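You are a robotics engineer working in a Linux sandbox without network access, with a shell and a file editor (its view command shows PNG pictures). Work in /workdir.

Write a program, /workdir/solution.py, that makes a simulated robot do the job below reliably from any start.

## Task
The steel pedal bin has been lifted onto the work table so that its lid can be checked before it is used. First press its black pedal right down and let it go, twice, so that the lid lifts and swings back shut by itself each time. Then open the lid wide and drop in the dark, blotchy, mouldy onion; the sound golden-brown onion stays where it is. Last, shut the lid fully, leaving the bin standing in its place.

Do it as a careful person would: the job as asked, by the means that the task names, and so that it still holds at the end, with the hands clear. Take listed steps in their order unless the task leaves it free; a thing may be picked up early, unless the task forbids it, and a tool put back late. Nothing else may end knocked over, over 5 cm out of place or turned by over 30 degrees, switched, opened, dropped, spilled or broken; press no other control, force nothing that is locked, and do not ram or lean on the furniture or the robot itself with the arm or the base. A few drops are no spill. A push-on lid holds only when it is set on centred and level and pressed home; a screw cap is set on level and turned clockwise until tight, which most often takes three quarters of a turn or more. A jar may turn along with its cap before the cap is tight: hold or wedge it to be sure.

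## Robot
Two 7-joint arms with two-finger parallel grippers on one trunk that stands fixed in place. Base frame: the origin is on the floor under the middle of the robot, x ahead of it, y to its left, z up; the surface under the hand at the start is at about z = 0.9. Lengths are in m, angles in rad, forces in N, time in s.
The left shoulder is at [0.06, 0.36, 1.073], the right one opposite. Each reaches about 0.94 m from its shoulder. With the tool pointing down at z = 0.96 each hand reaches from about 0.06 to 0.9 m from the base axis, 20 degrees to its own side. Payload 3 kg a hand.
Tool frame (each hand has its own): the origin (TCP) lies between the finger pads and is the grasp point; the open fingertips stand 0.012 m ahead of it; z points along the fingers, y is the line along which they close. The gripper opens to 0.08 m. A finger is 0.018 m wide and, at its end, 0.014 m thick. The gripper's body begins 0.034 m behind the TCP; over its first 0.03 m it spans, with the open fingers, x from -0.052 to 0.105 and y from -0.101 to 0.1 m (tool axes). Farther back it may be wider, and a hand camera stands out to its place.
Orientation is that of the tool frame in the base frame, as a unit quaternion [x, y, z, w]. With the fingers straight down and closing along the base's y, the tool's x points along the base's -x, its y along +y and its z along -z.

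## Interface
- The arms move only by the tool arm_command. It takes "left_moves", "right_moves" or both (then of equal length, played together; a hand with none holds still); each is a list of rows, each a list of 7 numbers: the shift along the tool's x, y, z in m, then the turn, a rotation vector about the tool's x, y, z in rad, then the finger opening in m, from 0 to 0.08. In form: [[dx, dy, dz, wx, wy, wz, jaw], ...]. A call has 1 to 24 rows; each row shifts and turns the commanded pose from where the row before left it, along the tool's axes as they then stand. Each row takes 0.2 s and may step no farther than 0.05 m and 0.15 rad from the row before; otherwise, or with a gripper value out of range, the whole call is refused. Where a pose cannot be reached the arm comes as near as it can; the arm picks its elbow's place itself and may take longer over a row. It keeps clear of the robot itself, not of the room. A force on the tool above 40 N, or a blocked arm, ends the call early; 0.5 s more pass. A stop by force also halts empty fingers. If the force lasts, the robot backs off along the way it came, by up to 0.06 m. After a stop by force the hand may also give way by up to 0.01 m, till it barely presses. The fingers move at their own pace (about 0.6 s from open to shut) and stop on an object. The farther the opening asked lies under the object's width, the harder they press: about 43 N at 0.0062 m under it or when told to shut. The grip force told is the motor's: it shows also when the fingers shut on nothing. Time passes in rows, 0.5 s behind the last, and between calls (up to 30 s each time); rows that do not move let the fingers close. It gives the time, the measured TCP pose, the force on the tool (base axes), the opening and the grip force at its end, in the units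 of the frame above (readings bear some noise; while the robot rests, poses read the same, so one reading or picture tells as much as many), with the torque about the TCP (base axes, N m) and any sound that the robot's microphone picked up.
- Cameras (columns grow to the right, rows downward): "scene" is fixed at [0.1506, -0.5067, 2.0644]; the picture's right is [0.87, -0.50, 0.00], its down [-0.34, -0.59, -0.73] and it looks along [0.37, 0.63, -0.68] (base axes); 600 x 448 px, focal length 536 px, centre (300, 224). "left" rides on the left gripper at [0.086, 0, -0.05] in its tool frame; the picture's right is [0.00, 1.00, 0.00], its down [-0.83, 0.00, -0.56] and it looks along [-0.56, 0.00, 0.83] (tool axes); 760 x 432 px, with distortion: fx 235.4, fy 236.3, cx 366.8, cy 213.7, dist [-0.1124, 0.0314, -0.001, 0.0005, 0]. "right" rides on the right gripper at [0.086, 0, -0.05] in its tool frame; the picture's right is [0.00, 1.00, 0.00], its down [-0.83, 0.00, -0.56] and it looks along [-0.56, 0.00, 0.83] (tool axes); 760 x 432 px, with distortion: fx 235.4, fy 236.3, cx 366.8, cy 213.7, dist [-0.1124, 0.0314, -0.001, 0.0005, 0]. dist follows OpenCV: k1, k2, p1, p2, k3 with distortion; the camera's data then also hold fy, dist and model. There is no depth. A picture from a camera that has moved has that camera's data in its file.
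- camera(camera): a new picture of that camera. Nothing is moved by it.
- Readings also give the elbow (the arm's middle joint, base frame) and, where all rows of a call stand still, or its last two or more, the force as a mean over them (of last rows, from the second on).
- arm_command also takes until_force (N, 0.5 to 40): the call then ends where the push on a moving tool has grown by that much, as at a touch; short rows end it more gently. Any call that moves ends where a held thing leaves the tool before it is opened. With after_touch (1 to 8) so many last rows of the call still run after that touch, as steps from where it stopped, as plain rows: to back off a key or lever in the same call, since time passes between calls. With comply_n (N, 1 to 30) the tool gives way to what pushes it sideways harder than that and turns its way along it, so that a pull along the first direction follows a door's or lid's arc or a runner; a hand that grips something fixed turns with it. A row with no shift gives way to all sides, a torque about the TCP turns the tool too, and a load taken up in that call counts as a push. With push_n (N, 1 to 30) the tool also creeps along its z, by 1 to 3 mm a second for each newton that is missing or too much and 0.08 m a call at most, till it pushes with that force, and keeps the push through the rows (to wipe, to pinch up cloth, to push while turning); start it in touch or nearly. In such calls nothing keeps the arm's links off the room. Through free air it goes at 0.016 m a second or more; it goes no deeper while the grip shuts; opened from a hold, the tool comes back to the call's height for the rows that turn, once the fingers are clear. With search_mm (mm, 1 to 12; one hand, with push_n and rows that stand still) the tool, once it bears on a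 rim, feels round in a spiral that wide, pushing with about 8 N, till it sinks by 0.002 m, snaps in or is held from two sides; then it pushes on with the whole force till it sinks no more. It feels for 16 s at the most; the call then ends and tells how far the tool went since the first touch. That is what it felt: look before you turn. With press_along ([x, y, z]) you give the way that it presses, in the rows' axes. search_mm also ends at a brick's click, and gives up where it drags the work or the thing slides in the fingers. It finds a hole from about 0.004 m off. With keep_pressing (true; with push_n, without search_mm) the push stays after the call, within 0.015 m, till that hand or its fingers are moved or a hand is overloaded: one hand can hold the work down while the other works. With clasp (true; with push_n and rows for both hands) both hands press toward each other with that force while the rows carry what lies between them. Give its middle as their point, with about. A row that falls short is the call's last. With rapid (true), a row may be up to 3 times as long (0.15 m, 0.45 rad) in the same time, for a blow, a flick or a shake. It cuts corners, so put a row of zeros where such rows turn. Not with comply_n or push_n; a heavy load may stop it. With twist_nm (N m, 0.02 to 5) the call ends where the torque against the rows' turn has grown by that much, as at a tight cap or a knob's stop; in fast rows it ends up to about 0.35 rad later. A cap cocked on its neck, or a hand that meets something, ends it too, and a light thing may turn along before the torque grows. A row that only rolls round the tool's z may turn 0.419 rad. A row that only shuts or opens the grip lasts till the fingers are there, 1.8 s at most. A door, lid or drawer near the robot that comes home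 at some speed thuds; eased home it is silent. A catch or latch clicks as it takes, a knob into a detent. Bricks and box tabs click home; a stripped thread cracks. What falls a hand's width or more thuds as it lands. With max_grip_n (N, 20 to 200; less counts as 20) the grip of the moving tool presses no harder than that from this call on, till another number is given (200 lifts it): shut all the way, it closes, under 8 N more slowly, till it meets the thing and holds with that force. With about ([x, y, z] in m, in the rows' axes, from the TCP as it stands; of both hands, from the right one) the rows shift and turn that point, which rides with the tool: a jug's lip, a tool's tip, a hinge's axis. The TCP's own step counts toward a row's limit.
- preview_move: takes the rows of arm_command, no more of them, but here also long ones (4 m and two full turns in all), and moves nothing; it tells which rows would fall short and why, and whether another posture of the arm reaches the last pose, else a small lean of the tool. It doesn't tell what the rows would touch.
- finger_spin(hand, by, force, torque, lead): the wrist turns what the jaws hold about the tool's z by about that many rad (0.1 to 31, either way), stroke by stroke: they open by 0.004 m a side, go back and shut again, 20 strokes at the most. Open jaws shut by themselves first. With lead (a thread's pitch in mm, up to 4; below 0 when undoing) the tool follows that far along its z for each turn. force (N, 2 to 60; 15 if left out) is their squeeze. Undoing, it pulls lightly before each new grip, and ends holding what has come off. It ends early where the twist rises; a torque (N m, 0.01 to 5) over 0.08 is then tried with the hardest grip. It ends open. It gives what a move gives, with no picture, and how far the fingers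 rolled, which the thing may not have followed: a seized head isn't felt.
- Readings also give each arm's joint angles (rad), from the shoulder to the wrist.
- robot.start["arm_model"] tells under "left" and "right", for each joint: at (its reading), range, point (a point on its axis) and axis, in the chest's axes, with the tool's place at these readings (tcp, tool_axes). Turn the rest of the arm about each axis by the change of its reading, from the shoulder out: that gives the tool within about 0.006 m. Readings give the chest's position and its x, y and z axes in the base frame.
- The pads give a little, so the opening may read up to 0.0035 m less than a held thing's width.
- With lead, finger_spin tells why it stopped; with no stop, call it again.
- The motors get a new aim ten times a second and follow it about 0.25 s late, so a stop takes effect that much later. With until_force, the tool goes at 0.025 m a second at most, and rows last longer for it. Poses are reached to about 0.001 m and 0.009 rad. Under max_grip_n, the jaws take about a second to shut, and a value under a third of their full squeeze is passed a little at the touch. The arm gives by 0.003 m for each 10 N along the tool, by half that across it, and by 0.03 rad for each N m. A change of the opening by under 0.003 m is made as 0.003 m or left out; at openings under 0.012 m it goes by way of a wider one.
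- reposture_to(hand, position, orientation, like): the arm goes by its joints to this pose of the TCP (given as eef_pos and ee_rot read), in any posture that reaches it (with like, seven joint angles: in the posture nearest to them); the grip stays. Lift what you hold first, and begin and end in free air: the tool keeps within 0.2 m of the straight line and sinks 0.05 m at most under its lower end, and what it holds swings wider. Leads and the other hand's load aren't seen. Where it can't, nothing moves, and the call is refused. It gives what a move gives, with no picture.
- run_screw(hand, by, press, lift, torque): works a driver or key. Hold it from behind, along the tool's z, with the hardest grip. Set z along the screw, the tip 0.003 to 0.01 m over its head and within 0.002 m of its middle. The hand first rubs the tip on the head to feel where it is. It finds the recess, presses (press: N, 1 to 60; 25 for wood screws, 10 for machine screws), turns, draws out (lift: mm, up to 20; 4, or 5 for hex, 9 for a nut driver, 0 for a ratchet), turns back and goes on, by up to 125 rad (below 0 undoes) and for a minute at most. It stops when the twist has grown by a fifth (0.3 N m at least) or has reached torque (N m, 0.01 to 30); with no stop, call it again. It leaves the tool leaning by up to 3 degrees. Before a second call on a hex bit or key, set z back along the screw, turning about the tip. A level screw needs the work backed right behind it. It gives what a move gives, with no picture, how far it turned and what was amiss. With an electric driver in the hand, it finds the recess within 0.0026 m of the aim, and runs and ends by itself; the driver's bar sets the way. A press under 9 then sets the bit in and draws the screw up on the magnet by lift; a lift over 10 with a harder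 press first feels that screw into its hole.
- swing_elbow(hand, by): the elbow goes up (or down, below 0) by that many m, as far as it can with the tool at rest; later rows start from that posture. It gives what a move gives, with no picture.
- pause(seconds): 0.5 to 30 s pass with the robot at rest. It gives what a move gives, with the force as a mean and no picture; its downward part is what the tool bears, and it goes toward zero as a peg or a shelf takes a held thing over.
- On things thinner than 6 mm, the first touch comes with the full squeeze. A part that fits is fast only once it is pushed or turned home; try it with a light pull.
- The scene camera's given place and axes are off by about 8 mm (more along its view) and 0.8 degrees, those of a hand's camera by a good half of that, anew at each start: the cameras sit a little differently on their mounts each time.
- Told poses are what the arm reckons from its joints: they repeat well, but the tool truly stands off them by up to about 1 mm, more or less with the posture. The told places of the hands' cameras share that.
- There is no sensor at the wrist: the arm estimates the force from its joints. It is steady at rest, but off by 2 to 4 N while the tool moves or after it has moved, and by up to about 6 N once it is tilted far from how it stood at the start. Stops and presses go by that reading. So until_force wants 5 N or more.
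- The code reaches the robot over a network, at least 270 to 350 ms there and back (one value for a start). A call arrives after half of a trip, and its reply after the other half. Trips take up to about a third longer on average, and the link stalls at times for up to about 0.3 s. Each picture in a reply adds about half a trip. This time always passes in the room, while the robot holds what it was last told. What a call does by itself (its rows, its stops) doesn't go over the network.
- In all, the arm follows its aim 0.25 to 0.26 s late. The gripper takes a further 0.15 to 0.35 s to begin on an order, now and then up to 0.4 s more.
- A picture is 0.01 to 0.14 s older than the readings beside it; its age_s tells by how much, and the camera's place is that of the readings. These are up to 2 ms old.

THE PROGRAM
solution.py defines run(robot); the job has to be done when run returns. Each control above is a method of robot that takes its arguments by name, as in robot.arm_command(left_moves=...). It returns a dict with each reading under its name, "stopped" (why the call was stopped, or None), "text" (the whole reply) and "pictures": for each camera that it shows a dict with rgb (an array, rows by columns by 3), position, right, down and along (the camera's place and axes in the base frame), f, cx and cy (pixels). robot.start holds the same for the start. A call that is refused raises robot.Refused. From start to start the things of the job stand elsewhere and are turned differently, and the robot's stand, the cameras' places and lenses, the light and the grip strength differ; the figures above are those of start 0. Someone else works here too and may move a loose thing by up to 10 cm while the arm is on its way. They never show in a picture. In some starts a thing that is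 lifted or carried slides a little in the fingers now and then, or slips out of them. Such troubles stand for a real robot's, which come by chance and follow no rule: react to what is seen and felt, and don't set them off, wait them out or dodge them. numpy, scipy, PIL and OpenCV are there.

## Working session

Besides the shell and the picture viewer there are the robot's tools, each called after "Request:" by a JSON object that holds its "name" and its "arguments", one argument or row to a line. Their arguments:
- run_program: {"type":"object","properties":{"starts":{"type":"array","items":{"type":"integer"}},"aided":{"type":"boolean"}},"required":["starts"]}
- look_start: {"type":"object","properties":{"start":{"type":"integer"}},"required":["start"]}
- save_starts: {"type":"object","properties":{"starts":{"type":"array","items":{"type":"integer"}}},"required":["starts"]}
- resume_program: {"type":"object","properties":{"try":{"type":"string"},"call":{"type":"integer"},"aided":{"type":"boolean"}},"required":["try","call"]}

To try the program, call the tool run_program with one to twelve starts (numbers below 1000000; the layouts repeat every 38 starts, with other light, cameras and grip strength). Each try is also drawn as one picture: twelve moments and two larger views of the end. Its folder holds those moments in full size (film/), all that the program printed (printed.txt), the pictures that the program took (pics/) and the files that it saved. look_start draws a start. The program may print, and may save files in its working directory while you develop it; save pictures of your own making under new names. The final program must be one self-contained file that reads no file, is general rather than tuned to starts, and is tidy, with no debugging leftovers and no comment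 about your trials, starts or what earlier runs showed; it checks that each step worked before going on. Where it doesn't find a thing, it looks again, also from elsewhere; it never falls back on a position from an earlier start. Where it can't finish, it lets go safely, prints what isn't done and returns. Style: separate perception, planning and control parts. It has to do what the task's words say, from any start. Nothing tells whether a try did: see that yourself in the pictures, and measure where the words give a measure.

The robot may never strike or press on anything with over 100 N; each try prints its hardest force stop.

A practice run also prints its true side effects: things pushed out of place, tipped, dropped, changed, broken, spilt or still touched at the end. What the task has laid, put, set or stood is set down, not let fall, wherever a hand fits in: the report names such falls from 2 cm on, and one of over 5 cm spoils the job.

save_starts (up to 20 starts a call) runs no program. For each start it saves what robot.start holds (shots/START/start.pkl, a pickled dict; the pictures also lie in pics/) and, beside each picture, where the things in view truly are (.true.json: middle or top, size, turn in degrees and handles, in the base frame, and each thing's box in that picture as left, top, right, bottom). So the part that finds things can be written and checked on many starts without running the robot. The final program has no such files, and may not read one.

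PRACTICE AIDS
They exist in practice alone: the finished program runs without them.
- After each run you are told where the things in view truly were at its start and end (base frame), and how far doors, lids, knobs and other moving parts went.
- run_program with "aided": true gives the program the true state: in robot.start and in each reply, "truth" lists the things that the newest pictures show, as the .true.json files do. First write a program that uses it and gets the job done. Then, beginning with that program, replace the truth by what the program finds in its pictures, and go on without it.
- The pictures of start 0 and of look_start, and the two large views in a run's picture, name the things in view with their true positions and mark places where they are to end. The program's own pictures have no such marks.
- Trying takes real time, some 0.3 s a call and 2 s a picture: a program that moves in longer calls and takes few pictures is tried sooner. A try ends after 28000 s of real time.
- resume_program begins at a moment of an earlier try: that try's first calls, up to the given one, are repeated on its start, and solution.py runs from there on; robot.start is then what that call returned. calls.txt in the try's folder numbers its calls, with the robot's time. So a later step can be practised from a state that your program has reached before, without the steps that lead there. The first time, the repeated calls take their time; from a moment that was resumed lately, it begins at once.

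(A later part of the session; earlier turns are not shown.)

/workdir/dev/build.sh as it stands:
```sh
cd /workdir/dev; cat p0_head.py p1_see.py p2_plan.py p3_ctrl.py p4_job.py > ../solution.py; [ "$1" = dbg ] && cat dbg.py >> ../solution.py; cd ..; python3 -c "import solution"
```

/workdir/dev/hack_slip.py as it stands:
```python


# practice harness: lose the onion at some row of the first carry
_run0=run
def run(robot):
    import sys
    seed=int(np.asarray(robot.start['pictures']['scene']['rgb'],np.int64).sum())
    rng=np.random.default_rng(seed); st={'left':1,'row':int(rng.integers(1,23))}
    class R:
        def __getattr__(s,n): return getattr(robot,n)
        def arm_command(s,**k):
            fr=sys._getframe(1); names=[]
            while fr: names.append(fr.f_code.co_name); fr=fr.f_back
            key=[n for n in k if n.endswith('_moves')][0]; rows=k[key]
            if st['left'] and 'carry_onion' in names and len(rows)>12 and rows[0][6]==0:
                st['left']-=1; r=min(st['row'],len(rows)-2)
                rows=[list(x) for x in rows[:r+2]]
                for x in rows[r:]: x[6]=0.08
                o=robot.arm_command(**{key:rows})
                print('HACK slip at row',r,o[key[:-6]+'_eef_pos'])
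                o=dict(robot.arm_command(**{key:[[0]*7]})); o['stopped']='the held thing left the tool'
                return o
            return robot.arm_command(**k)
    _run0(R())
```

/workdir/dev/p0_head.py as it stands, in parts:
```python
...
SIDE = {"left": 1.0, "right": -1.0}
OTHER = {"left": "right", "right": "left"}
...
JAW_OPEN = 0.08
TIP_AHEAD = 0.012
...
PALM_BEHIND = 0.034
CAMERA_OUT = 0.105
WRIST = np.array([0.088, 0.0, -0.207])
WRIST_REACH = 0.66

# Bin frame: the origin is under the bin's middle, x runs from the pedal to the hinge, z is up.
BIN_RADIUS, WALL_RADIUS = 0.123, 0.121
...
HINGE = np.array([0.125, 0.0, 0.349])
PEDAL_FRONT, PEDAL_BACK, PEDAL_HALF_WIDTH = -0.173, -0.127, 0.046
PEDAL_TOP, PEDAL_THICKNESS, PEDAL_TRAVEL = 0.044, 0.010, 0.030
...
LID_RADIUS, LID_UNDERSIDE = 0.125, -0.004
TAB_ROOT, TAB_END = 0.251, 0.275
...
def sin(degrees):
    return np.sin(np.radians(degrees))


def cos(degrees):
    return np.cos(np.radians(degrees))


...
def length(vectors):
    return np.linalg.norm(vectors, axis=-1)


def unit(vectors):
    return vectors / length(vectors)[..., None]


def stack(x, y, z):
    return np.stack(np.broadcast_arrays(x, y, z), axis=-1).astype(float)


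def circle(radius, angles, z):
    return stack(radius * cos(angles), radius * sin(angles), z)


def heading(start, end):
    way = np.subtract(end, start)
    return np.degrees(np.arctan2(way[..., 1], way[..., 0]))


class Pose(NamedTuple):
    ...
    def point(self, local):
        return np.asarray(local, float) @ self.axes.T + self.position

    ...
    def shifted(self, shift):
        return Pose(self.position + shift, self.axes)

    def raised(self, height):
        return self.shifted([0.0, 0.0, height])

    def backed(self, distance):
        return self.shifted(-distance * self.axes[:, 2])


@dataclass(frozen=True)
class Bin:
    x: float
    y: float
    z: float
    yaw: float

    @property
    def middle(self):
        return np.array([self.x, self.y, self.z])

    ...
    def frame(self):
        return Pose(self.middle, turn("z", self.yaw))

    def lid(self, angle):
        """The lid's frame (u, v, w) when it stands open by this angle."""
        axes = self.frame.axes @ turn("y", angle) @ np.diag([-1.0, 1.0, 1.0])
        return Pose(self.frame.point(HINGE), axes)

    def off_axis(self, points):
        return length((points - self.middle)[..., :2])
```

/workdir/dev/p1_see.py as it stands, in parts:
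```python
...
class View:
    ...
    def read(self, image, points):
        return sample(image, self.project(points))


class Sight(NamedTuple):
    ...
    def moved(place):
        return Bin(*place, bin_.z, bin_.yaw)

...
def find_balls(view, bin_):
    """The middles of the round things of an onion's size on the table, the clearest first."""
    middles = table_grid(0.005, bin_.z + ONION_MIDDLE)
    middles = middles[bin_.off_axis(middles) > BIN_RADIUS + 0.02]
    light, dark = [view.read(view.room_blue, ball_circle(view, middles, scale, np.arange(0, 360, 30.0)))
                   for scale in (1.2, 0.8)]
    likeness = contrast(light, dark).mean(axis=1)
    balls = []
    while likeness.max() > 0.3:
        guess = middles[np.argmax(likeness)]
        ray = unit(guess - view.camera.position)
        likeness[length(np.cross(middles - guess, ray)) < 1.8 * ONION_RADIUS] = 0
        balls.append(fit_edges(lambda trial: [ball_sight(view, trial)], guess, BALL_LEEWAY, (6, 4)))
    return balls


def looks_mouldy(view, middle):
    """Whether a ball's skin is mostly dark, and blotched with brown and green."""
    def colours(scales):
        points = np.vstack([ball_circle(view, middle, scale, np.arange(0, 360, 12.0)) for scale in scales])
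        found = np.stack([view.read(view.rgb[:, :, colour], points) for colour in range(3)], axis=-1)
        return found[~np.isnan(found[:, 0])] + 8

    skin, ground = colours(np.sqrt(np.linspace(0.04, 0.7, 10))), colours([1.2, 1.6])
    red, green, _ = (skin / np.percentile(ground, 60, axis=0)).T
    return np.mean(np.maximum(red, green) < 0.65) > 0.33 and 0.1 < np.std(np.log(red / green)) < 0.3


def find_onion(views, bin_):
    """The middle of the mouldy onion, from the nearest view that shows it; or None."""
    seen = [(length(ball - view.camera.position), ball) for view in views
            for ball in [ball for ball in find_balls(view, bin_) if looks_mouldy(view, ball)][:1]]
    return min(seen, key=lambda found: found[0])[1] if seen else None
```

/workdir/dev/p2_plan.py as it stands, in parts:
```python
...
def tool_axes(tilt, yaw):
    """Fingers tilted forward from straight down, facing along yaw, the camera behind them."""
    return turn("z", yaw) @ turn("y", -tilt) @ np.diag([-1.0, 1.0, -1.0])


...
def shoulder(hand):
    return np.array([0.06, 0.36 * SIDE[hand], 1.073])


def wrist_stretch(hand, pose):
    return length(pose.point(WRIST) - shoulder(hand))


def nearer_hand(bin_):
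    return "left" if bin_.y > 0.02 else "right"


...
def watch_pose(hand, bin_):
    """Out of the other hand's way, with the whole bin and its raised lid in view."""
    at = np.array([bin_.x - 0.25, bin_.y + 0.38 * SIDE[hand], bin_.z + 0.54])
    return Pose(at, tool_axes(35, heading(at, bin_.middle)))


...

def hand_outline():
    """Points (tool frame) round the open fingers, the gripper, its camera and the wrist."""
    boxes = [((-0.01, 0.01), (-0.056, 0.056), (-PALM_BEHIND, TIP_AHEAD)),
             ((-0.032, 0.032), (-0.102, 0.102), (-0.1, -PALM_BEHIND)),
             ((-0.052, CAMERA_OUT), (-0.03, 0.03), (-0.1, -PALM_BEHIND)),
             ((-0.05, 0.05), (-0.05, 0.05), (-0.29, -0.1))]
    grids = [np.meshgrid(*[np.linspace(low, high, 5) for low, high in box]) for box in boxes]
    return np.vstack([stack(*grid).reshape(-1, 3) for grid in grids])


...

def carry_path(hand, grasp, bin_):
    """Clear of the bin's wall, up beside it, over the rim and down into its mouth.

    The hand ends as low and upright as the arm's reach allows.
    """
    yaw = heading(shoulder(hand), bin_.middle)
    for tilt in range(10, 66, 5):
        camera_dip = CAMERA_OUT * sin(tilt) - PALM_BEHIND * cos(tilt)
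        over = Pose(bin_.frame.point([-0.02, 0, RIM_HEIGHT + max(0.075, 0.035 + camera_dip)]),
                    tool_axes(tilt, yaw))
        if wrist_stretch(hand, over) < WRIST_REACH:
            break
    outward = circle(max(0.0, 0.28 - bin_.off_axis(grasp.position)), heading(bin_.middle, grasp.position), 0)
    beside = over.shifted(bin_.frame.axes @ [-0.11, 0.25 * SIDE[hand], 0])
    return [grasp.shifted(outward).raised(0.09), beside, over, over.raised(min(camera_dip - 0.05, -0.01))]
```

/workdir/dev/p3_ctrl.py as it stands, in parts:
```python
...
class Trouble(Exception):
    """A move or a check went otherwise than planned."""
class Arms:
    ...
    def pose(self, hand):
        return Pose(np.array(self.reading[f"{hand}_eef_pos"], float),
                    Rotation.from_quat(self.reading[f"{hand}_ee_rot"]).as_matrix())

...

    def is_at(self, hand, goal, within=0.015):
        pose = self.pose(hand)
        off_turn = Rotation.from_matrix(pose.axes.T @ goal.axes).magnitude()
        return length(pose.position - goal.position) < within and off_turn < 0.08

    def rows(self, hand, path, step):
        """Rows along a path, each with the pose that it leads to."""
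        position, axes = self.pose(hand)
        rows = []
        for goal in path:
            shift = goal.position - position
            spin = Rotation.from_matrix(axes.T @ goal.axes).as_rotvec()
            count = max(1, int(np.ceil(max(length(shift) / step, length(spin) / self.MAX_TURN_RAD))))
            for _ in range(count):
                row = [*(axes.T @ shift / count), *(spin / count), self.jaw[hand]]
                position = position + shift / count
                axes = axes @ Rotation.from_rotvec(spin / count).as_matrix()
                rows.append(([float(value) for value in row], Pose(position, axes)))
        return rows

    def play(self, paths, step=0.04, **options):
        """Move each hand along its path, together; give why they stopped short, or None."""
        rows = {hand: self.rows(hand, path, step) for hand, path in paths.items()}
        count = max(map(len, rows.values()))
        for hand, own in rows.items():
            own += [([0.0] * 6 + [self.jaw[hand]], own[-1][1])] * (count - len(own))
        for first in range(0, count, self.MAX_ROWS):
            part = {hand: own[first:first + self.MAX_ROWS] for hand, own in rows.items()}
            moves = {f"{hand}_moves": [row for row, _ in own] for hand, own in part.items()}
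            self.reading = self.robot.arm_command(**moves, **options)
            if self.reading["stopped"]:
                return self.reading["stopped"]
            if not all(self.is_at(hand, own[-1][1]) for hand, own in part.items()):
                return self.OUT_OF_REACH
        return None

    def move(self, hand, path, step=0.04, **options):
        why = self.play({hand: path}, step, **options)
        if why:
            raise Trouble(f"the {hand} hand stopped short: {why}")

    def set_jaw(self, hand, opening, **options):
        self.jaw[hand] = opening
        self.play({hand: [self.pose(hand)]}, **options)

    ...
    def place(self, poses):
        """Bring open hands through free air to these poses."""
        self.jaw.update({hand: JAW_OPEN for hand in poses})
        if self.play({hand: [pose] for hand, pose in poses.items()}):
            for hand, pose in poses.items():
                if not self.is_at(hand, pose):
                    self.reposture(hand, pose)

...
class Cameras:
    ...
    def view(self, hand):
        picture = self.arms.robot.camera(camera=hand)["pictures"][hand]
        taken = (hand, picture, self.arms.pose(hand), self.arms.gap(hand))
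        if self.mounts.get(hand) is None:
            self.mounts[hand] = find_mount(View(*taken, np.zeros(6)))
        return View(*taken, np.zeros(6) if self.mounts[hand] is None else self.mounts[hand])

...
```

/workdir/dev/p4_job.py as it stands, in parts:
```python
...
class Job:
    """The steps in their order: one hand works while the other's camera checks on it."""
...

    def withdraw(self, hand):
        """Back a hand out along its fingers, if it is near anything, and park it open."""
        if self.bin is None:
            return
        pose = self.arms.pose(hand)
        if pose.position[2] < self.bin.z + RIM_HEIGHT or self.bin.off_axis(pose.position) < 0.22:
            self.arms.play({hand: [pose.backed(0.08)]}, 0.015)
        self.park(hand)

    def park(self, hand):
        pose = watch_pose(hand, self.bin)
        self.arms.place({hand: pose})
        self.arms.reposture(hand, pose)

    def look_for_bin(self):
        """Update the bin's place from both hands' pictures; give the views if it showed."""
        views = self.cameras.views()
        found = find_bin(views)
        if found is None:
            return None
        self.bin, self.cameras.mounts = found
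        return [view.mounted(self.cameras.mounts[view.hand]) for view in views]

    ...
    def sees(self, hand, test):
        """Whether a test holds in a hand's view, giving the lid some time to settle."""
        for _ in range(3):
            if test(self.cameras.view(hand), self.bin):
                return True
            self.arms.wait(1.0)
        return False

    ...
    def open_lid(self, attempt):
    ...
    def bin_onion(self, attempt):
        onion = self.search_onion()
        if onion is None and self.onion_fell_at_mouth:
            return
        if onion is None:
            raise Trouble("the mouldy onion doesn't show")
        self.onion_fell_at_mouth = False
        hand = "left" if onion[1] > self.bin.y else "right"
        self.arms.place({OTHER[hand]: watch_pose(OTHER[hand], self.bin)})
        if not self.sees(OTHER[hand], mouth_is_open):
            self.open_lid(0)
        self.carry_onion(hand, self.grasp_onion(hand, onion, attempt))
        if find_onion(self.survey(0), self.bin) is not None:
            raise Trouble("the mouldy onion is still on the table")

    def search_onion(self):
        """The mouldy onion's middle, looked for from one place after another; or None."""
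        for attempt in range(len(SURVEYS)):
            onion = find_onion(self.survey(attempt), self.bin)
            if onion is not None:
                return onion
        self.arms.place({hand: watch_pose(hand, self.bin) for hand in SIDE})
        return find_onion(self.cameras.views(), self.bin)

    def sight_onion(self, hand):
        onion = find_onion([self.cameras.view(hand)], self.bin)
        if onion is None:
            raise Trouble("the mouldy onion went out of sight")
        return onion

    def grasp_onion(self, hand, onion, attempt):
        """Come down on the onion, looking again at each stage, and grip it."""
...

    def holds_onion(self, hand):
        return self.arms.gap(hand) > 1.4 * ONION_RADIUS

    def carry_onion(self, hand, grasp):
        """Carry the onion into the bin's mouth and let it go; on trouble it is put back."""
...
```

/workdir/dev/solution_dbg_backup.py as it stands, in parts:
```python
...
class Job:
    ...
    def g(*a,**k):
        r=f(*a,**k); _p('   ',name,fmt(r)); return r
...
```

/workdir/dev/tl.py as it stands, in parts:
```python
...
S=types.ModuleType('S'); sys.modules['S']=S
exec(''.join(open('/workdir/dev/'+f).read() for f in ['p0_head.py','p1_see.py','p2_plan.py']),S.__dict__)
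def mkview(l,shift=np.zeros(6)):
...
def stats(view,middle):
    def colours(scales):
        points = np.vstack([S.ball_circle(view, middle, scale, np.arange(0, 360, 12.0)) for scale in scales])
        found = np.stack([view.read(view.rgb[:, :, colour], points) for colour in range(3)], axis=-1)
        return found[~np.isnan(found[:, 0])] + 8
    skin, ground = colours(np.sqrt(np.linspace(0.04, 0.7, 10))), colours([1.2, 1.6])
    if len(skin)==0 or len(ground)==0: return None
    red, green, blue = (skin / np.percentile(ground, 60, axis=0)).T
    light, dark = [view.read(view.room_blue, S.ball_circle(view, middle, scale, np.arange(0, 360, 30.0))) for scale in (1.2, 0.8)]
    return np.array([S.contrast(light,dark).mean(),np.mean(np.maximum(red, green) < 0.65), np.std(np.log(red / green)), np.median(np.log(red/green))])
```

View /workdir/dev/c.png

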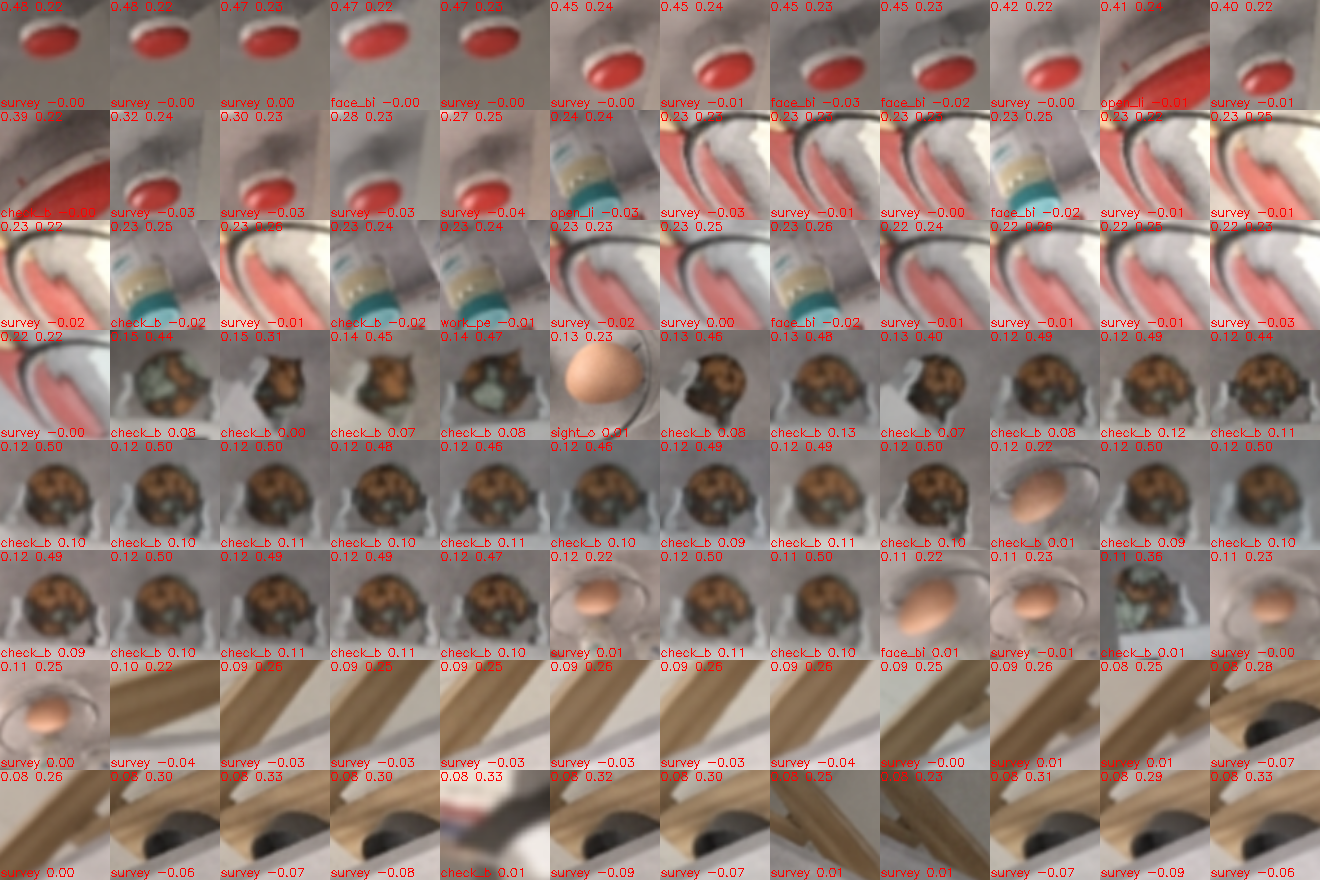

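```bash
cd /workdir; cp -r dev/p?_*.py /tmp/; python3 - <<'EOF'
def sub(p,a,b):
    s=open(p).read(); assert s.count(a)==1,(p,a,s.count(a)); open(p,'w').write(s.replace(a,b))
def cut(p,a,e,b):
    s=open(p).read(); i=s.index(a); j=s.index(e,i) if e else len(s); open(p,'w').write(s[:i]+b+s[j:])
H,P1,P2,P3,P4=['dev/'+f for f in ('p0_head.py','p1_see.py','p2_plan.py','p3_ctrl.py','p4_job.py')]
sub(H,'''WRIST = np.array([0.088, 0.0, -0.207])
WRIST_REACH = 0.66
''','''WRIST_BEHIND, WRIST_ASIDE, WRIST_RADIUS = 0.207, 0.088, 0.075
WRIST_REACH = 0.66
''')
sub(H,'''        return self.shifted(-distance * self.axes[:, 2])
''','''        return self.shifted(-distance * self.axes[:, 2])

    def step_to(self, goal):
        """The shift and the rotation vector (rad), in this pose's axes, that lead to another."""
        return self.local(goal.position), Rotation.from_matrix(self.axes.T @ goal.axes).as_rotvec()

    def way_to(self, goal, count):
        """Evenly spaced poses on the straight way to another, which is the last of them."""
        shift, spin = self.step_to(goal)
        shares = np.linspace(0, 1, count + 1)[1:, None]
        return list(map(Pose, self.point(shares * shift),
                        self.axes @ Rotation.from_rotvec(shares * spin).as_matrix()))
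''')
sub(P1,'while likeness.max() > 0.3:','while likeness.max() > 0.25:')
sub(P1,'''"""Whether a ball's skin is mostly dark, and blotched with brown and green."""''','''"""Whether a ball's skin is dull all over, dark in places, and blotched brown and green."""''')
cut(P1,'    red, green, _ = (skin','\n\ndef find_onion','''    red, green, blue = (skin / np.percentile(ground, 60, axis=0)).T
    return (0.03 < np.percentile(np.log(green / blue), 10) < 0.2
            and np.mean(np.maximum(red, green) < 0.65) > 0.1
            and 0.09 < np.std(np.log(red / green)) < 0.26)
''')
cut(P2,'def wrist_stretch','\n\ndef nearer_hand','''def wrist(hand, pose):
    """About where the forearm ends: behind the hand, and off its axis toward the shoulder."""
    behind = pose.backed(WRIST_BEHIND)
    return behind.point(WRIST_ASIDE * unit(behind.local(shoulder(hand)) * [1, 1, 0]))


def overreach(hand, pose):
    return max(0.0, length(wrist(hand, pose) - shoulder(hand)) - WRIST_REACH)
''')
cut(P2,'def hand_outline','def carry_path','''def box_points(*ranges):
    return stack(*np.meshgrid(*[np.linspace(low, high, 5) for low, high in ranges])).reshape(-1, 3)


# Points (tool frame) of the open fingers, the gripper, its camera and the arm's last link.
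HAND_OUTLINE = np.vstack([box_points((-0.01, 0.01), (-0.056, 0.056), (-PALM_BEHIND, TIP_AHEAD)),
                          box_points((-0.032, 0.032), (-0.102, 0.102), (-0.1, -PALM_BEHIND)),
                          box_points((-0.052, CAMERA_OUT), (-0.03, 0.03), (-0.1, -PALM_BEHIND)),
                          box_points((-0.05, 0.05), (-0.05, 0.05), (-0.29, -0.1))])

# Opposite corners (bin frame) of the pedal and of the upright lid.
BIN_BOXES = [([PEDAL_FRONT, -PEDAL_HALF_WIDTH, 0], [PEDAL_BACK, PEDAL_HALF_WIDTH, PEDAL_TOP]),
             (HINGE - [0.02, LID_RADIUS, 0], HINGE + [0.05, LID_RADIUS, TAB_END])]

# Leans at which the onion's stem passes the palm: tilt, how far the TCP stays short of the
# onion's middle, and a penalty for the less sure grip.
GRASP_LEANS = [(-38, 0.005, 0.0), (30, 0.008, 0.5)]


def distance_to_bin(points, bin_):
    local = bin_.frame.local(points)
    return min([bin_.off_axis(points).min() - BIN_RADIUS]
               + [length(local - local.clip(*box)).min() for box in BIN_BOXES])


def path_risk(hand, path, bin_):
    """By how much a path brings the hand or forearm too near the bin, or goes out of reach."""
    poses = [pose for start, end in zip(path, path[1:]) for pose in start.way_to(end, 5)]
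    outline = np.vstack([pose.point(HAND_OUTLINE) for pose in poses])
    forearm = np.linspace([wrist(hand, pose) for pose in poses], shoulder(hand), 8)
    room = min(distance_to_bin(outline, bin_), distance_to_bin(forearm, bin_) - WRIST_RADIUS)
    return max(0.0, 0.03 - room) + max(overreach(hand, pose) for pose in poses)


def grasp_approach(grasp):
    """Well over the onion, near it with it in close view, and just before it."""
    return [grasp.backed(0.09).raised(0.08), grasp.backed(0.09), grasp.backed(0.06)]


def grasp_pose(hand, start, onion, bin_, attempt):
    """Round the onion's widest part, leaning to where the arm has room and reach all the way.

    Each attempt prefers the hand turned another way.
    """
    ahead = heading(shoulder(hand), onion)
    preferred = (70, 15, 110, 45)[attempt % 4]
    options = []
    for tilt, short, penalty in GRASP_LEANS:
        for swing in range(-90, 121, 10):
            grasp = Pose(onion, tool_axes(tilt, ahead + swing * SIDE[hand])).backed(short)
            path = [start, *grasp_approach(grasp), grasp, *carry_path(hand, grasp, bin_)[:2]]
            cost = 50 * path_risk(hand, path, bin_) + abs(swing - preferred) / 300 + penalty
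            options.append((cost, grasp))
    return min(options, key=lambda option: option[0])[1]


''')
sub(P2,'if wrist_stretch(hand, over) < WRIST_REACH:','if not overreach(hand, over):')
cut(P3,'    def is_at','    def play','''    def is_at(self, hand, goal, within=0.015):
        shift, spin = self.pose(hand).step_to(goal)
        return length(shift) < within and length(spin) < 0.08

    def steps(self, hand, path, step):
        """The hand's pose, and then those that it passes row by row along a path."""
        poses = [self.pose(hand)]
        for goal in path:
            shift, spin = poses[-1].step_to(goal)
            count = np.ceil(max(1, length(shift) / step, length(spin) / self.MAX_TURN_RAD))
            poses += poses[-1].way_to(goal, int(count))
        return poses

    def rows(self, hand, poses):
        return [np.concatenate(start.step_to(end)).tolist() + [self.jaw[hand]]
                for start, end in zip(poses, poses[1:])]

''')
cut(P3,'        rows = {hand: self.rows(hand, path, step)','        return None\n\n    def move','''        steps = {hand: self.steps(hand, path, step) for hand, path in paths.items()}
        count = max(map(len, steps.values()))
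        for poses in steps.values():
            poses += poses[-1:] * (count - len(poses))
        for first in range(0, count - 1, self.MAX_ROWS):
            part = {hand: poses[first:first + self.MAX_ROWS + 1] for hand, poses in steps.items()}
            moves = {f"{hand}_moves": self.rows(hand, poses) for hand, poses in part.items()}
            self.reading = self.robot.arm_command(**moves, **options)
            if self.reading["stopped"]:
                return self.reading["stopped"]
            if not all(self.is_at(hand, poses[-1]) for hand, poses in part.items()):
                return self.OUT_OF_REACH
''')
EOF
cat > dev/t12.py <<'EOF'
from tl import *
import time
for b in [S.Bin(.6,-.1,.9,0),S.Bin(.75,-.1,.9,0),S.Bin(.55,-.15,.9,0),S.Bin(.6,.05,.9,0),S.Bin(.75,-.15,.9,0)]:
  print(b)
  for d in [(-.15,.25),(-.05,.25),(-.25,.25),(-.15,.15),(-.15,.35),(-.1,.165),(-.19,.1),(-.11,.115),(-.22,0.01),(0,.17),(.08,.25)]:
    on=b.middle+[*d,0.03]; t=time.time()
    st=S.watch_pose('left',b); g=S.grasp_pose('left',st,on,b,0); t=time.time()-t
    path=[st,*S.grasp_approach(g),g,*S.carry_path('left',g,b)[:2]]
    yaw=np.degrees(np.arctan2(-g.axes[0,1],g.axes[1,1])); z=g.axes[:,2]; tilt=np.degrees(np.arcsin(z@[S.cos(yaw),S.sin(yaw),0]))
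    poses=[p for a,e in zip(path,path[1:]) for p in a.way_to(e,5)]
    ov=max(S.overreach('left',p) for p in poses)
    print('  ',d,'tilt %.0f swing %.0f'%(tilt,yaw-S.heading(S.shoulder('left'),on)),'short of room %.3f over %.3f  t %.2f'%(S.path_risk('left',path,b)-ov,ov,t))
EOF
cd dev; python3 t12.py
```

```text
Bin(x=0.6, y=-0.1, z=0.9, yaw=0)
   (-0.15, 0.25) tilt -38 swing 70 short of room 0.000 over 0.000  t 0.15
   (-0.05, 0.25) tilt -38 swing 70 short of room 0.000 over 0.000  t 0.15
   (-0.25, 0.25) tilt -38 swing 70 short of room 0.000 over 0.000  t 0.15
   (-0.15, 0.15) tilt 30 swing 20 short of room 0.000 over 0.000  t 0.15
   (-0.15, 0.35) tilt -38 swing 70 short of room 0.000 over 0.000  t 0.15
   (-0.1, 0.165) tilt 30 swing 0 short of room 0.000 over 0.000  t 0.15
   (-0.19, 0.1) tilt 30 swing 20 short of room 0.000 over 0.000  t 0.15
   (-0.11, 0.115) tilt 30 swing -10 short of room 0.018 over 0.000  t 0.15
   (-0.22, 0.01) tilt 30 swing 60 short of room 0.000 over 0.000  t 0.15
   (0, 0.17) tilt 30 swing -60 short of room 0.007 over 0.000  t 0.15
   (0.08, 0.25) tilt -38 swing 80 short of room 0.000 over 0.000  t 0.15
Bin(x=0.75, y=-0.1, z=0.9, yaw=0)
   (-0.15, 0.25) tilt -38 swing 70 short of room 0.000 over 0.000  t 0.16
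   (-0.05, 0.25) tilt -38 swing 90 short of room 0.000 over 0.000  t 0.16
   (-0.25, 0.25) tilt -38 swing 70 short of room 0.000 over 0.000  t 0.16
   (-0.15, 0.15) tilt -38 swing 120 short of room 0.002 over 0.000  t 0.16
   (-0.15, 0.35) tilt -38 swing 70 short of room 0.000 over 0.000  t 0.16
   (-0.1, 0.165) tilt 30 swing -0 short of room 0.000 over 0.000  t 0.16
   (-0.19, 0.1) tilt 30 swing 10 short of room 0.000 over 0.000  t 0.16
   (-0.11, 0.115) tilt 30 swing -10 short of room 0.019 over 0.000  t 0.16
   (-0.22, 0.01) tilt 30 swing 50 short of room 0.000 over 0.000  t 0.16
   (0, 0.17) tilt 30 swing -70 short of room 0.007 over 0.000  t 0.16
   (0.08, 0.25) tilt -38 swing 120 short of room 0.000 over 0.006  t 0.16
Bin(x=0.55, y=-0.15, z=0.9, yaw=0)
   (-0.15, 0.25) tilt -38 swing 70 short of room 0.000 over 0.000  t 0.15
   (-0.05, 0.25) tilt -38 swing 70 short of room 0.000 over 0.000  t 0.15
   (-0.25, 0.25) tilt -38 swing 70 short of room 0.000 over 0.000  t 0.15
   (-0.15, 0.15) tilt 30 swing 30 short of room 0.000 over 0.000  t 0.16
   (-0.15, 0.35) tilt -38 swing 70 short of room 0.000 over 0.000  t 0.16
   (-0.1, 0.165) tilt 30 swing 10 short of room 0.000 over 0.000  t 0.16
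   (-0.19, 0.1) tilt 30 swing 30 short of room 0.000 over 0.000  t 0.16
   (-0.11, 0.115) tilt 30 swing 0 short of room 0.018 over 0.000  t 0.16
   (-0.22, 0.01) tilt 30 swing 60 short of room 0.000 over 0.000  t 0.16
   (0, 0.17) tilt 30 swing -50 short of room 0.008 over 0.000  t 0.16
   (0.08, 0.25) tilt -38 swing 70 short of room 0.000 over 0.000  t 0.16
Bin(x=0.6, y=0.05, z=0.9, yaw=0)
   (-0.15, 0.25) tilt -38 swing 70 short of room 0.000 over 0.000  t 0.15
   (-0.05, 0.25) tilt -38 swing 70 short of room 0.000 over 0.000  t 0.15
   (-0.25, 0.25) tilt -38 swing 70 short of room 0.000 over 0.000  t 0.15
   (-0.15, 0.15) tilt -38 swing 110 short of room 0.001 over 0.000  t 0.14
   (-0.15, 0.35) tilt -38 swing 70 short of room 0.000 over 0.000  t 0.14
   (-0.1, 0.165) tilt 30 swing -10 short of room 0.000 over 0.000  t 0.15
   (-0.19, 0.1) tilt 30 swing 0 short of room 0.000 over 0.000  t 0.14
   (-0.11, 0.115) tilt 30 swing -20 short of room 0.018 over 0.000  t 0.14
   (-0.22, 0.01) tilt 30 swing 50 short of room 0.000 over 0.000  t 0.15
   (0, 0.17) tilt 30 swing -70 short of room 0.008 over 0.000  t 0.15
   (0.08, 0.25) tilt -38 swing 70 short of room 0.000 over 0.000  t 0.15
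Bin(x=0.75, y=-0.15, z=0.9, yaw=0)
   (-0.15, 0.25) tilt -38 swing 70 short of room 0.000 over 0.000  t 0.17
   (-0.05, 0.25) tilt -38 swing 90 short of room 0.000 over 0.000  t 0.16
   (-0.25, 0.25) tilt -38 swing 70 short of room 0.000 over 0.000  t 0.17
   (-0.15, 0.15) tilt -38 swing 120 short of room 0.003 over 0.000  t 0.16
   (-0.15, 0.35) tilt -38 swing 70 short of room 0.000 over 0.000  t 0.17
   (-0.1, 0.165) tilt 30 swing -0 short of room 0.000 over 0.000  t 0.17
   (-0.19, 0.1) tilt 30 swing 10 short of room 0.000 over 0.000  t 0.16
   (-0.11, 0.115) tilt 30 swing -10 short of room 0.018 over 0.000  t 0.17
   (-0.22, 0.01) tilt 30 swing 50 short of room 0.000 over 0.000  t 0.17
   (0, 0.17) tilt 30 swing -60 short of room 0.007 over 0.000  t 0.17
   (0.08, 0.25) tilt 30 swing 10 short of room 0.000 over 0.000  t 0.18
```

```bash
cd /workdir; cat > dev/ed.py <<'EOF'
def sub(p,a,b):
    s=open(p).read(); assert s.count(a)==1,(p,a,s.count(a)); open(p,'w').write(s.replace(a,b))
def cut(p,a,e,b):
    s=open(p).read(); i=s.index(a); j=s.index(e,i) if e else len(s); open(p,'w').write(s[:i]+b+s[j:])
H,P1,P2,P3,P4=['/workdir/dev/'+f for f in ('p0_head.py','p1_see.py','p2_plan.py','p3_ctrl.py','p4_job.py')]
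EOF
cd dev; python3 - <<'EOF'
from ed import *
cut(P4,'    def withdraw','    def park','''    def withdraw(self, hand):
        """Lift a hand off the table, or back it away from the lid, and park it open."""
        if self.bin is None:
            return
        pose = self.arms.pose(hand)
        too_low = self.bin.z + 0.19 - pose.position[2]
        if too_low > 0:
            self.arms.play({hand: [pose.raised(too_low)]}, 0.015)
        elif self.bin.off_axis(pose.position) < 0.22:
            self.arms.play({hand: [pose.backed(0.08)]}, 0.015)
        self.park(hand)

''')
sub(P4,'''        self.arms.place({OTHER[hand]: watch_pose(OTHER[hand], self.bin)})
        if not self.sees(OTHER[hand], mouth_is_open):
            self.open_lid(0)
        self.carry_onion(hand, self.grasp_onion(hand, onion, attempt))
''','''        self.watch_bin()
        if not self.sees(OTHER[hand], mouth_is_open):
            self.open_lid(0)
        grasp = self.approach_onion(hand, onion, attempt)
        self.grip_onion(hand, grasp)
        self.carry_onion(hand, grasp)
''')
sub(P4,'''        self.arms.place({hand: watch_pose(hand, self.bin) for hand in SIDE})
        return find_onion''','''        self.watch_bin()
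        return find_onion''')
sub(P4,'''    def look_for_bin(self):''','''    def watch_bin(self):
        self.arms.place({hand: watch_pose(hand, self.bin) for hand in SIDE})

    def look_for_bin(self):''')
cut(P4,'    def sight_onion','    def holds_onion','''    def approach_onion(self, hand, onion, attempt):
        """Come down on the onion, looking at each stage; start over where it has moved."""
        for _ in range(4):
            grasp = grasp_pose(hand, self.arms.pose(hand), onion, self.bin, attempt)
            for stage, step in enumerate((0.04, 0.03, 0.015)):
                self.arms.move(hand, [grasp_approach(grasp)[stage]], step)
                before, onion = onion, find_onion([self.cameras.view(hand)], self.bin)
                if onion is None:
                    raise Trouble("the mouldy onion went out of sight")
                if length(onion - before) > 0.015:
                    self.arms.move(hand, grasp_approach(grasp)[:1])
                    break
                grasp = grasp.shifted(onion - before)
            else:
                return grasp
        raise Trouble("the mouldy onion doesn't stay in one place")

    def grip_onion(self, hand, grasp):
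        self.arms.play({hand: [grasp.backed(0.05), grasp]}, 0.005, until_force=8)
        if not self.arms.is_at(hand, grasp, within=0.012):
            raise Trouble("the fingers didn't get round the onion")
        self.arms.set_jaw(hand, 0.0, max_grip_n=30)
        if not self.holds_onion(hand):
            self.arms.set_jaw(hand, JAW_OPEN)
            raise Trouble("the fingers missed the onion")

''')
EOF
cat > hack_move.py <<'EOF'


# practice harness: first set the onion down elsewhere, and misreport it once
_bo=Job.bin_onion
def _bo2(self,attempt):
    if attempt==0:
        seed=int(np.asarray(self.arms.robot.start['pictures']['scene']['rgb'],np.int64).sum()); rng=np.random.default_rng(seed)
        onion=self.search_onion(); self.watch_bin()
        g=self.approach_onion('left',onion,0); self.grip_onion('left',g)
        a=rng.uniform(-130,60); new=onion+circle(0.1,a,0)
        g2=grasp_pose('left',g.raised(0.1),new,self.bin,0)
        self.arms.play({'left':[g.raised(0.06),g.shifted(new-onion).raised(0.03)] if a>-30 else [g.raised(0.06),Pose(g.position,g2.axes).raised(0.06),g2.raised(0.04)]})
        p=self.arms.pose('left'); self.arms.play({'left':[p.raised(0.94-p.position[2])]},0.005,until_force=8)
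        self.arms.set_jaw('left',JAW_OPEN); self.withdraw('left')
        print('HACK moved by heading',round(a),new)
        so=self.search_onion
        def once():
            self.search_onion=so; print('seen at',so()); return onion
        self.search_onion=once
    _bo(self,attempt)
Job.bin_onion=_bo2
EOF
cd ..; sh dev/build.sh dbg; cat dev/hack_slip.py >> solution.py; python3 -c "import solution"
```

```text
(no output)
```

Request:
{"name": "run_program", "arguments": {
  "starts": [114,115,118,152,153,155,156,161],
  "aided": true
}}

```text
start 114: the program ran to its end; ended at 176 s after 90 calls; force stops 0; side effects: none; picture: runs/017_start114/film.png
truly, at the start (base frame, m): pedal middle [0.45, 0.05, 0.939], turned to -0.0 degrees (shut 0.0, open 6.0); pedal bin lid middle [0.599, 0.05, 1.263], turned to -0.0 degrees (shut 0.0, open 94.0); mouldy onion middle [0.45, 0.3, 0.939], turned -90.0 degrees; pedal bin middle [0.6, 0.05, 1.072], turned -90.0 degrees; kitchen scale tare button middle [0.594, 0.425, 0.919], slid to -0.0 (shut 0.0, open 0.002); drinking glass middle [0.764, -0.378, 0.954], turned -90.0 degrees; onion middle [0.43, -0.25, 0.939], turned -90.0 degrees; kitchen scale middle [0.68, 0.48, 0.909], turned -90.0 degrees; tablespoon middle [0.69, 0.31, 0.909], turned -2.0 degrees; large glass mixing bowl middle [0.75, -0.2, 0.952], turned -90.0 degrees
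truly, at the end (base frame, m): pedal middle [0.45, 0.05, 0.939], turned to -0.0 degrees (shut 0.0, open 6.0); pedal bin lid middle [0.599, 0.05, 1.263], turned to -0.0 degrees (shut 0.0, open 94.0); pedal bin middle [0.6, 0.05, 1.072], turned -90.0 degrees
truly, parts that move: pedal turns from 0 (shut) to 6 (open) degrees: -0 at the start, -0 to 6.4 on the way, -0 at the end; pedal bin lid turns from 0 (shut) to 94 (open) degrees: -0 at the start, -0 to 94 on the way, -0 at the end; kitchen scale tare button slides from 0 (shut) to 2 (open) mm: -0 at the start, -0 to -0 on the way, -0 at the end; dial turns from 0 (shut) to 355 (open) degrees: 0 at the start, 0 to 0 on the way, 0 at the end
HACK slip at row 5 [0.4575, 0.302, 1.1223]
Trouble trying to drop in the mouldy onion: the left hand stopped short: the held thing left the tool
Done: the pedal was pressed twice, the mouldy onion is in the bin, the lid is shut.

start 115: the program ran to its end; ended at 193 s after 90 calls; force stops 0; side effects: none; picture: runs/017_start115/film.png
truly, at the start (base frame, m): pedal middle [0.6, -0.1, 0.939], turned to -0.0 degrees (shut 0.0, open 6.0); pedal bin lid middle [0.749, -0.1, 1.263], turned to -0.0 degrees (shut 0.0, open 94.0); mouldy onion middle [0.6, 0.15, 0.939], turned -90.0 degrees; pedal bin middle [0.75, -0.1, 1.072], turned -90.0 degrees; onion middle [0.58, -0.4, 0.939], turned -90.0 degrees; kitchen scale tare button middle [0.744, 0.275, 0.919], slid to -0.0 (shut 0.0, open 0.002)
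truly, at the end (base frame, m): pedal middle [0.6, -0.1, 0.939], turned to -0.0 degrees (shut 0.0, open 6.0); pedal bin lid middle [0.749, -0.1, 1.263], turned to -0.0 degrees (shut 0.0, open 94.0); pedal bin middle [0.75, -0.1, 1.072], turned -90.0 degrees
truly, parts that move: pedal turns from 0 (shut) to 6 (open) degrees: -0 at the start, -0 to 6.3 on the way, -0 at the end; pedal bin lid turns from 0 (shut) to 94 (open) degrees: -0 at the start, -0 to 94 on the way, -0 at the end; kitchen scale tare button slides from 0 (shut) to 2 (open) mm: -0 at the start, -0 to -0 on the way, -0 at the end
HACK slip at row 12 [0.6133, 0.1484, 1.2377]
Trouble trying to drop in the mouldy onion: the left hand stopped short: the held thing left the tool
Done: the pedal was pressed twice, the mouldy onion is in the bin, the lid is shut.

start 118: the program ran to its end; ended at 187 s after 90 calls; force stops 0; side effects: none; picture: runs/017_start118/film.png
truly, at the start (base frame, m): pedal middle [0.6, -0.1, 0.939], turned to -0.0 degrees (shut 0.0, open 6.0); pedal bin lid middle [0.749, -0.1, 1.263], turned to -0.0 degrees (shut 0.0, open 94.0); mouldy onion middle [0.6, 0.15, 0.939], turned -90.0 degrees; pedal bin middle [0.75, -0.1, 1.072], turned -90.0 degrees; onion middle [0.58, -0.4, 0.939], turned -90.0 degrees; kitchen scale tare button middle [0.744, 0.275, 0.919], slid to -0.0 (shut 0.0, open 0.002)
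truly, at the end (base frame, m): pedal middle [0.6, -0.1, 0.939], turned to -0.0 degrees (shut 0.0, open 6.0); pedal bin lid middle [0.749, -0.1, 1.263], turned to -0.0 degrees (shut 0.0, open 94.0); pedal bin middle [0.75, -0.1, 1.072], turned -90.0 degrees
truly, parts that move: pedal turns from 0 (shut) to 6 (open) degrees: -0 at the start, -0 to 6.4 on the way, -0 at the end; pedal bin lid turns from 0 (shut) to 94 (open) degrees: -0 at the start, -0 to 91.6 on the way, -0 at the end; kitchen scale tare button slides from 0 (shut) to 2 (open) mm: -0 at the start, -0 to -0 on the way, -0 at the end
HACK slip at row 11 [0.6138, 0.1496, 1.2209]
Trouble trying to drop in the mouldy onion: the left hand stopped short: the held thing left the tool
Done: the pedal was pressed twice, the mouldy onion is in the bin, the lid is shut.

start 152: the program ran to its end; ended at 191 s after 106 calls; force stops 0; side effects: none; picture: runs/017_start152/film.png
truly, at the start (base frame, m): pedal middle [0.45, 0.05, 0.939], turned to -0.0 degrees (shut 0.0, open 6.0); pedal bin lid middle [0.599, 0.05, 1.263], turned to -0.0 degrees (shut 0.0, open 94.0); mouldy onion middle [0.45, 0.3, 0.939], turned -90.0 degrees; pedal bin middle [0.6, 0.05, 1.072], turned -90.0 degrees; kitchen scale tare button middle [0.594, 0.425, 0.919], slid to -0.0 (shut 0.0, open 0.002); drinking glass middle [0.764, -0.378, 0.954], turned -90.0 degrees; onion middle [0.43, -0.25, 0.939], turned -90.0 degrees; kitchen scale middle [0.68, 0.48, 0.909], turned -90.0 degrees; tablespoon middle [0.69, 0.31, 0.909], turned -2.0 degrees; large glass mixing bowl middle [0.75, -0.2, 0.952], turned -90.0 degrees
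truly, at the end (base frame, m): pedal middle [0.451, 0.05, 0.939], turned to -0.0 degrees (shut 0.0, open 6.0); pedal bin lid middle [0.749, 0.05, 1.374], turned to 94.0 degrees (shut 0.0, open 94.0); pedal bin middle [0.601, 0.05, 1.072], turned -90.0 degrees
truly, parts that move: pedal turns from 0 (shut) to 6 (open) degrees: -0 at the start, -0 to 6.4 on the way, -0 at the end; pedal bin lid turns from 0 (shut) to 94 (open) degrees: -0 at the start, -0 to 94 on the way, 94 at the end; kitchen scale tare button slides from 0 (shut) to 2 (open) mm: -0 at the start, -0 to -0 on the way, -0 at the end
HACK slip at row 22 [0.5814, 0.0513, 1.3225]
Trouble trying to drop in the mouldy onion: the left hand stopped short: the held thing left the tool
Trouble trying to drop in the mouldy onion: the bin doesn't show
Trouble trying to drop in the mouldy onion: the bin doesn't show
Trouble trying to drop in the mouldy onion: the bin doesn't show
Trouble trying to drop in the mouldy onion: the bin doesn't show
Not done: drop in the mouldy onion; shut the lid

start 153: the program ran to its end; ended at 196 s after 90 calls; force stops 0; side effects: none; picture: runs/017_start153/film.png
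truly, at the start (base frame, m): pedal middle [0.6, -0.1, 0.939], turned to -0.0 degrees (shut 0.0, open 6.0); pedal bin lid middle [0.749, -0.1, 1.263], turned to -0.0 degrees (shut 0.0, open 94.0); mouldy onion middle [0.6, 0.15, 0.939], turned -90.0 degrees; pedal bin middle [0.75, -0.1, 1.072], turned -90.0 degrees; onion middle [0.58, -0.4, 0.939], turned -90.0 degrees; kitchen scale tare button middle [0.744, 0.275, 0.919], slid to -0.0 (shut 0.0, open 0.002)
truly, at the end (base frame, m): pedal middle [0.601, -0.1, 0.939], turned to -0.0 degrees (shut 0.0, open 6.0); pedal bin lid middle [0.75, -0.1, 1.263], turned to -0.0 degrees (shut 0.0, open 94.0); pedal bin middle [0.751, -0.1, 1.072], turned -90.0 degrees
truly, parts that move: pedal turns from 0 (shut) to 6 (open) degrees: -0 at the start, -0 to 6.3 on the way, -0 at the end; pedal bin lid turns from 0 (shut) to 94 (open) degrees: -0 at the start, -0 to 94 on the way, -0 at the end; kitchen scale tare button slides from 0 (shut) to 2 (open) mm: -0 at the start, -0 to -0 on the way, -0 at the end
HACK slip at row 12 [0.6155, 0.1497, 1.2385]
Trouble trying to drop in the mouldy onion: the left hand stopped short: the held thing left the tool
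Done: the pedal was pressed twice, the mouldy onion is in the bin, the lid is shut.

start 155: the program ran to its end; ended at 172 s after 89 calls; force stops 0; side effects: none; picture: runs/017_start155/film.png
truly, at the start (base frame, m): pedal middle [0.4, -0.15, 0.939], turned to -0.0 degrees (shut 0.0, open 6.0); pedal bin lid middle [0.549, -0.15, 1.263], turned to -0.0 degrees (shut 0.0, open 94.0); mouldy onion middle [0.4, 0.1, 0.939], turned -90.0 degrees; pedal bin middle [0.55, -0.15, 1.072], turned -90.0 degrees; large glass mixing bowl middle [0.7, -0.4, 0.952], turned -90.0 degrees; kitchen scale middle [0.63, 0.28, 0.909], turned -90.0 degrees; kitchen scale tare button middle [0.544, 0.225, 0.919], slid to -0.0 (shut 0.0, open 0.002); onion middle [0.38, -0.45, 0.939], turned -90.0 degrees; drinking glass middle [0.714, -0.578, 0.954], turned -90.0 degrees
truly, at the end (base frame, m): pedal middle [0.4, -0.15, 0.939], turned to -0.0 degrees (shut 0.0, open 6.0); pedal bin lid middle [0.549, -0.15, 1.263], turned to -0.0 degrees (shut 0.0, open 94.0); pedal bin middle [0.55, -0.15, 1.072], turned -90.0 degrees
truly, parts that move: pedal turns from 0 (shut) to 6 (open) degrees: -0 at the start, -0 to 6.3 on the way, -0 at the end; pedal bin lid turns from 0 (shut) to 94 (open) degrees: -0 at the start, -0 to 91.6 on the way, -0 at the end; kitchen scale tare button slides from 0 (shut) to 2 (open) mm: -0 at the start, -0 to -0 on the way, -0 at the end
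HACK slip at row 15 [0.42, 0.0998, 1.3226]
Trouble trying to drop in the mouldy onion: the left hand stopped short: the held thing left the tool
Done: the pedal was pressed twice, the mouldy onion is in the bin, the lid is shut.

start 156: the program ran to its end; ended at 196 s after 90 calls; force stops 0; side effects: none; picture: runs/017_start156/film.png
truly, at the start (base frame, m): pedal middle [0.6, -0.1, 0.939], turned to -0.0 degrees (shut 0.0, open 6.0); pedal bin lid middle [0.749, -0.1, 1.263], turned to -0.0 degrees (shut 0.0, open 94.0); mouldy onion middle [0.6, 0.15, 0.939], turned -90.0 degrees; pedal bin middle [0.75, -0.1, 1.072], turned -90.0 degrees; onion middle [0.58, -0.4, 0.939], turned -90.0 degrees; kitchen scale tare button middle [0.744, 0.275, 0.919], slid to -0.0 (shut 0.0, open 0.002)
truly, at the end (base frame, m): pedal middle [0.6, -0.1, 0.939], turned to -0.0 degrees (shut 0.0, open 6.0); pedal bin lid middle [0.749, -0.1, 1.263], turned to -0.0 degrees (shut 0.0, open 94.0); pedal bin middle [0.75, -0.1, 1.072], turned -90.0 degrees
truly, parts that move: pedal turns from 0 (shut) to 6 (open) degrees: -0 at the start, -0 to 6.3 on the way, -0 at the end; pedal bin lid turns from 0 (shut) to 94 (open) degrees: -0 at the start, -0 to 91.6 on the way, -0 at the end; kitchen scale tare button slides from 0 (shut) to 2 (open) mm: -0 at the start, -0 to -0 on the way, -0 at the end
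HACK slip at row 15 [0.6157, 0.1497, 1.2911]
Trouble trying to drop in the mouldy onion: the left hand stopped short: the held thing left the tool
Done: the pedal was pressed twice, the mouldy onion is in the bin, the lid is shut.

start 161: the program ran to its end; ended at 221 s after 107 calls; force stops 0; side effects: none; picture: runs/017_start161/film.png
truly, at the start (base frame, m): pedal middle [0.6, -0.15, 0.939], turned to -0.0 degrees (shut 0.0, open 6.0); pedal bin lid middle [0.749, -0.15, 1.263], turned to -0.0 degrees (shut 0.0, open 94.0); mouldy onion middle [0.6, 0.1, 0.939], turned -90.0 degrees; pedal bin middle [0.75, -0.15, 1.072], turned -90.0 degrees; onion middle [0.58, -0.45, 0.939], turned -90.0 degrees; kitchen scale tare button middle [0.744, 0.225, 0.919], slid to -0.0 (shut 0.0, open 0.002)
truly, at the end (base frame, m): pedal middle [0.6, -0.15, 0.939], turned to -0.0 degrees (shut 0.0, open 6.0); pedal bin lid middle [0.749, -0.15, 1.263], turned to -0.0 degrees (shut 0.0, open 94.0); pedal bin middle [0.75, -0.15, 1.072], turned -90.0 degrees
truly, parts that move: pedal turns from 0 (shut) to 6 (open) degrees: -0 at the start, -0 to 6.3 on the way, -0 at the end; pedal bin lid turns from 0 (shut) to 94 (open) degrees: -0 at the start, -0 to 94 on the way, -0 at the end; kitchen scale tare button slides from 0 (shut) to 2 (open) mm: -0 at the start, -0 to -0 on the way, -0 at the end
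HACK slip at row 12 [0.6138, 0.1005, 1.2497]
Trouble trying to drop in the mouldy onion: the left hand stopped short: the held thing left the tool
Trouble trying to drop in the mouldy onion: the fingers didn't get round the onion
Done: the pedal was pressed twice, the mouldy onion is in the bin, the lid is shut.
```

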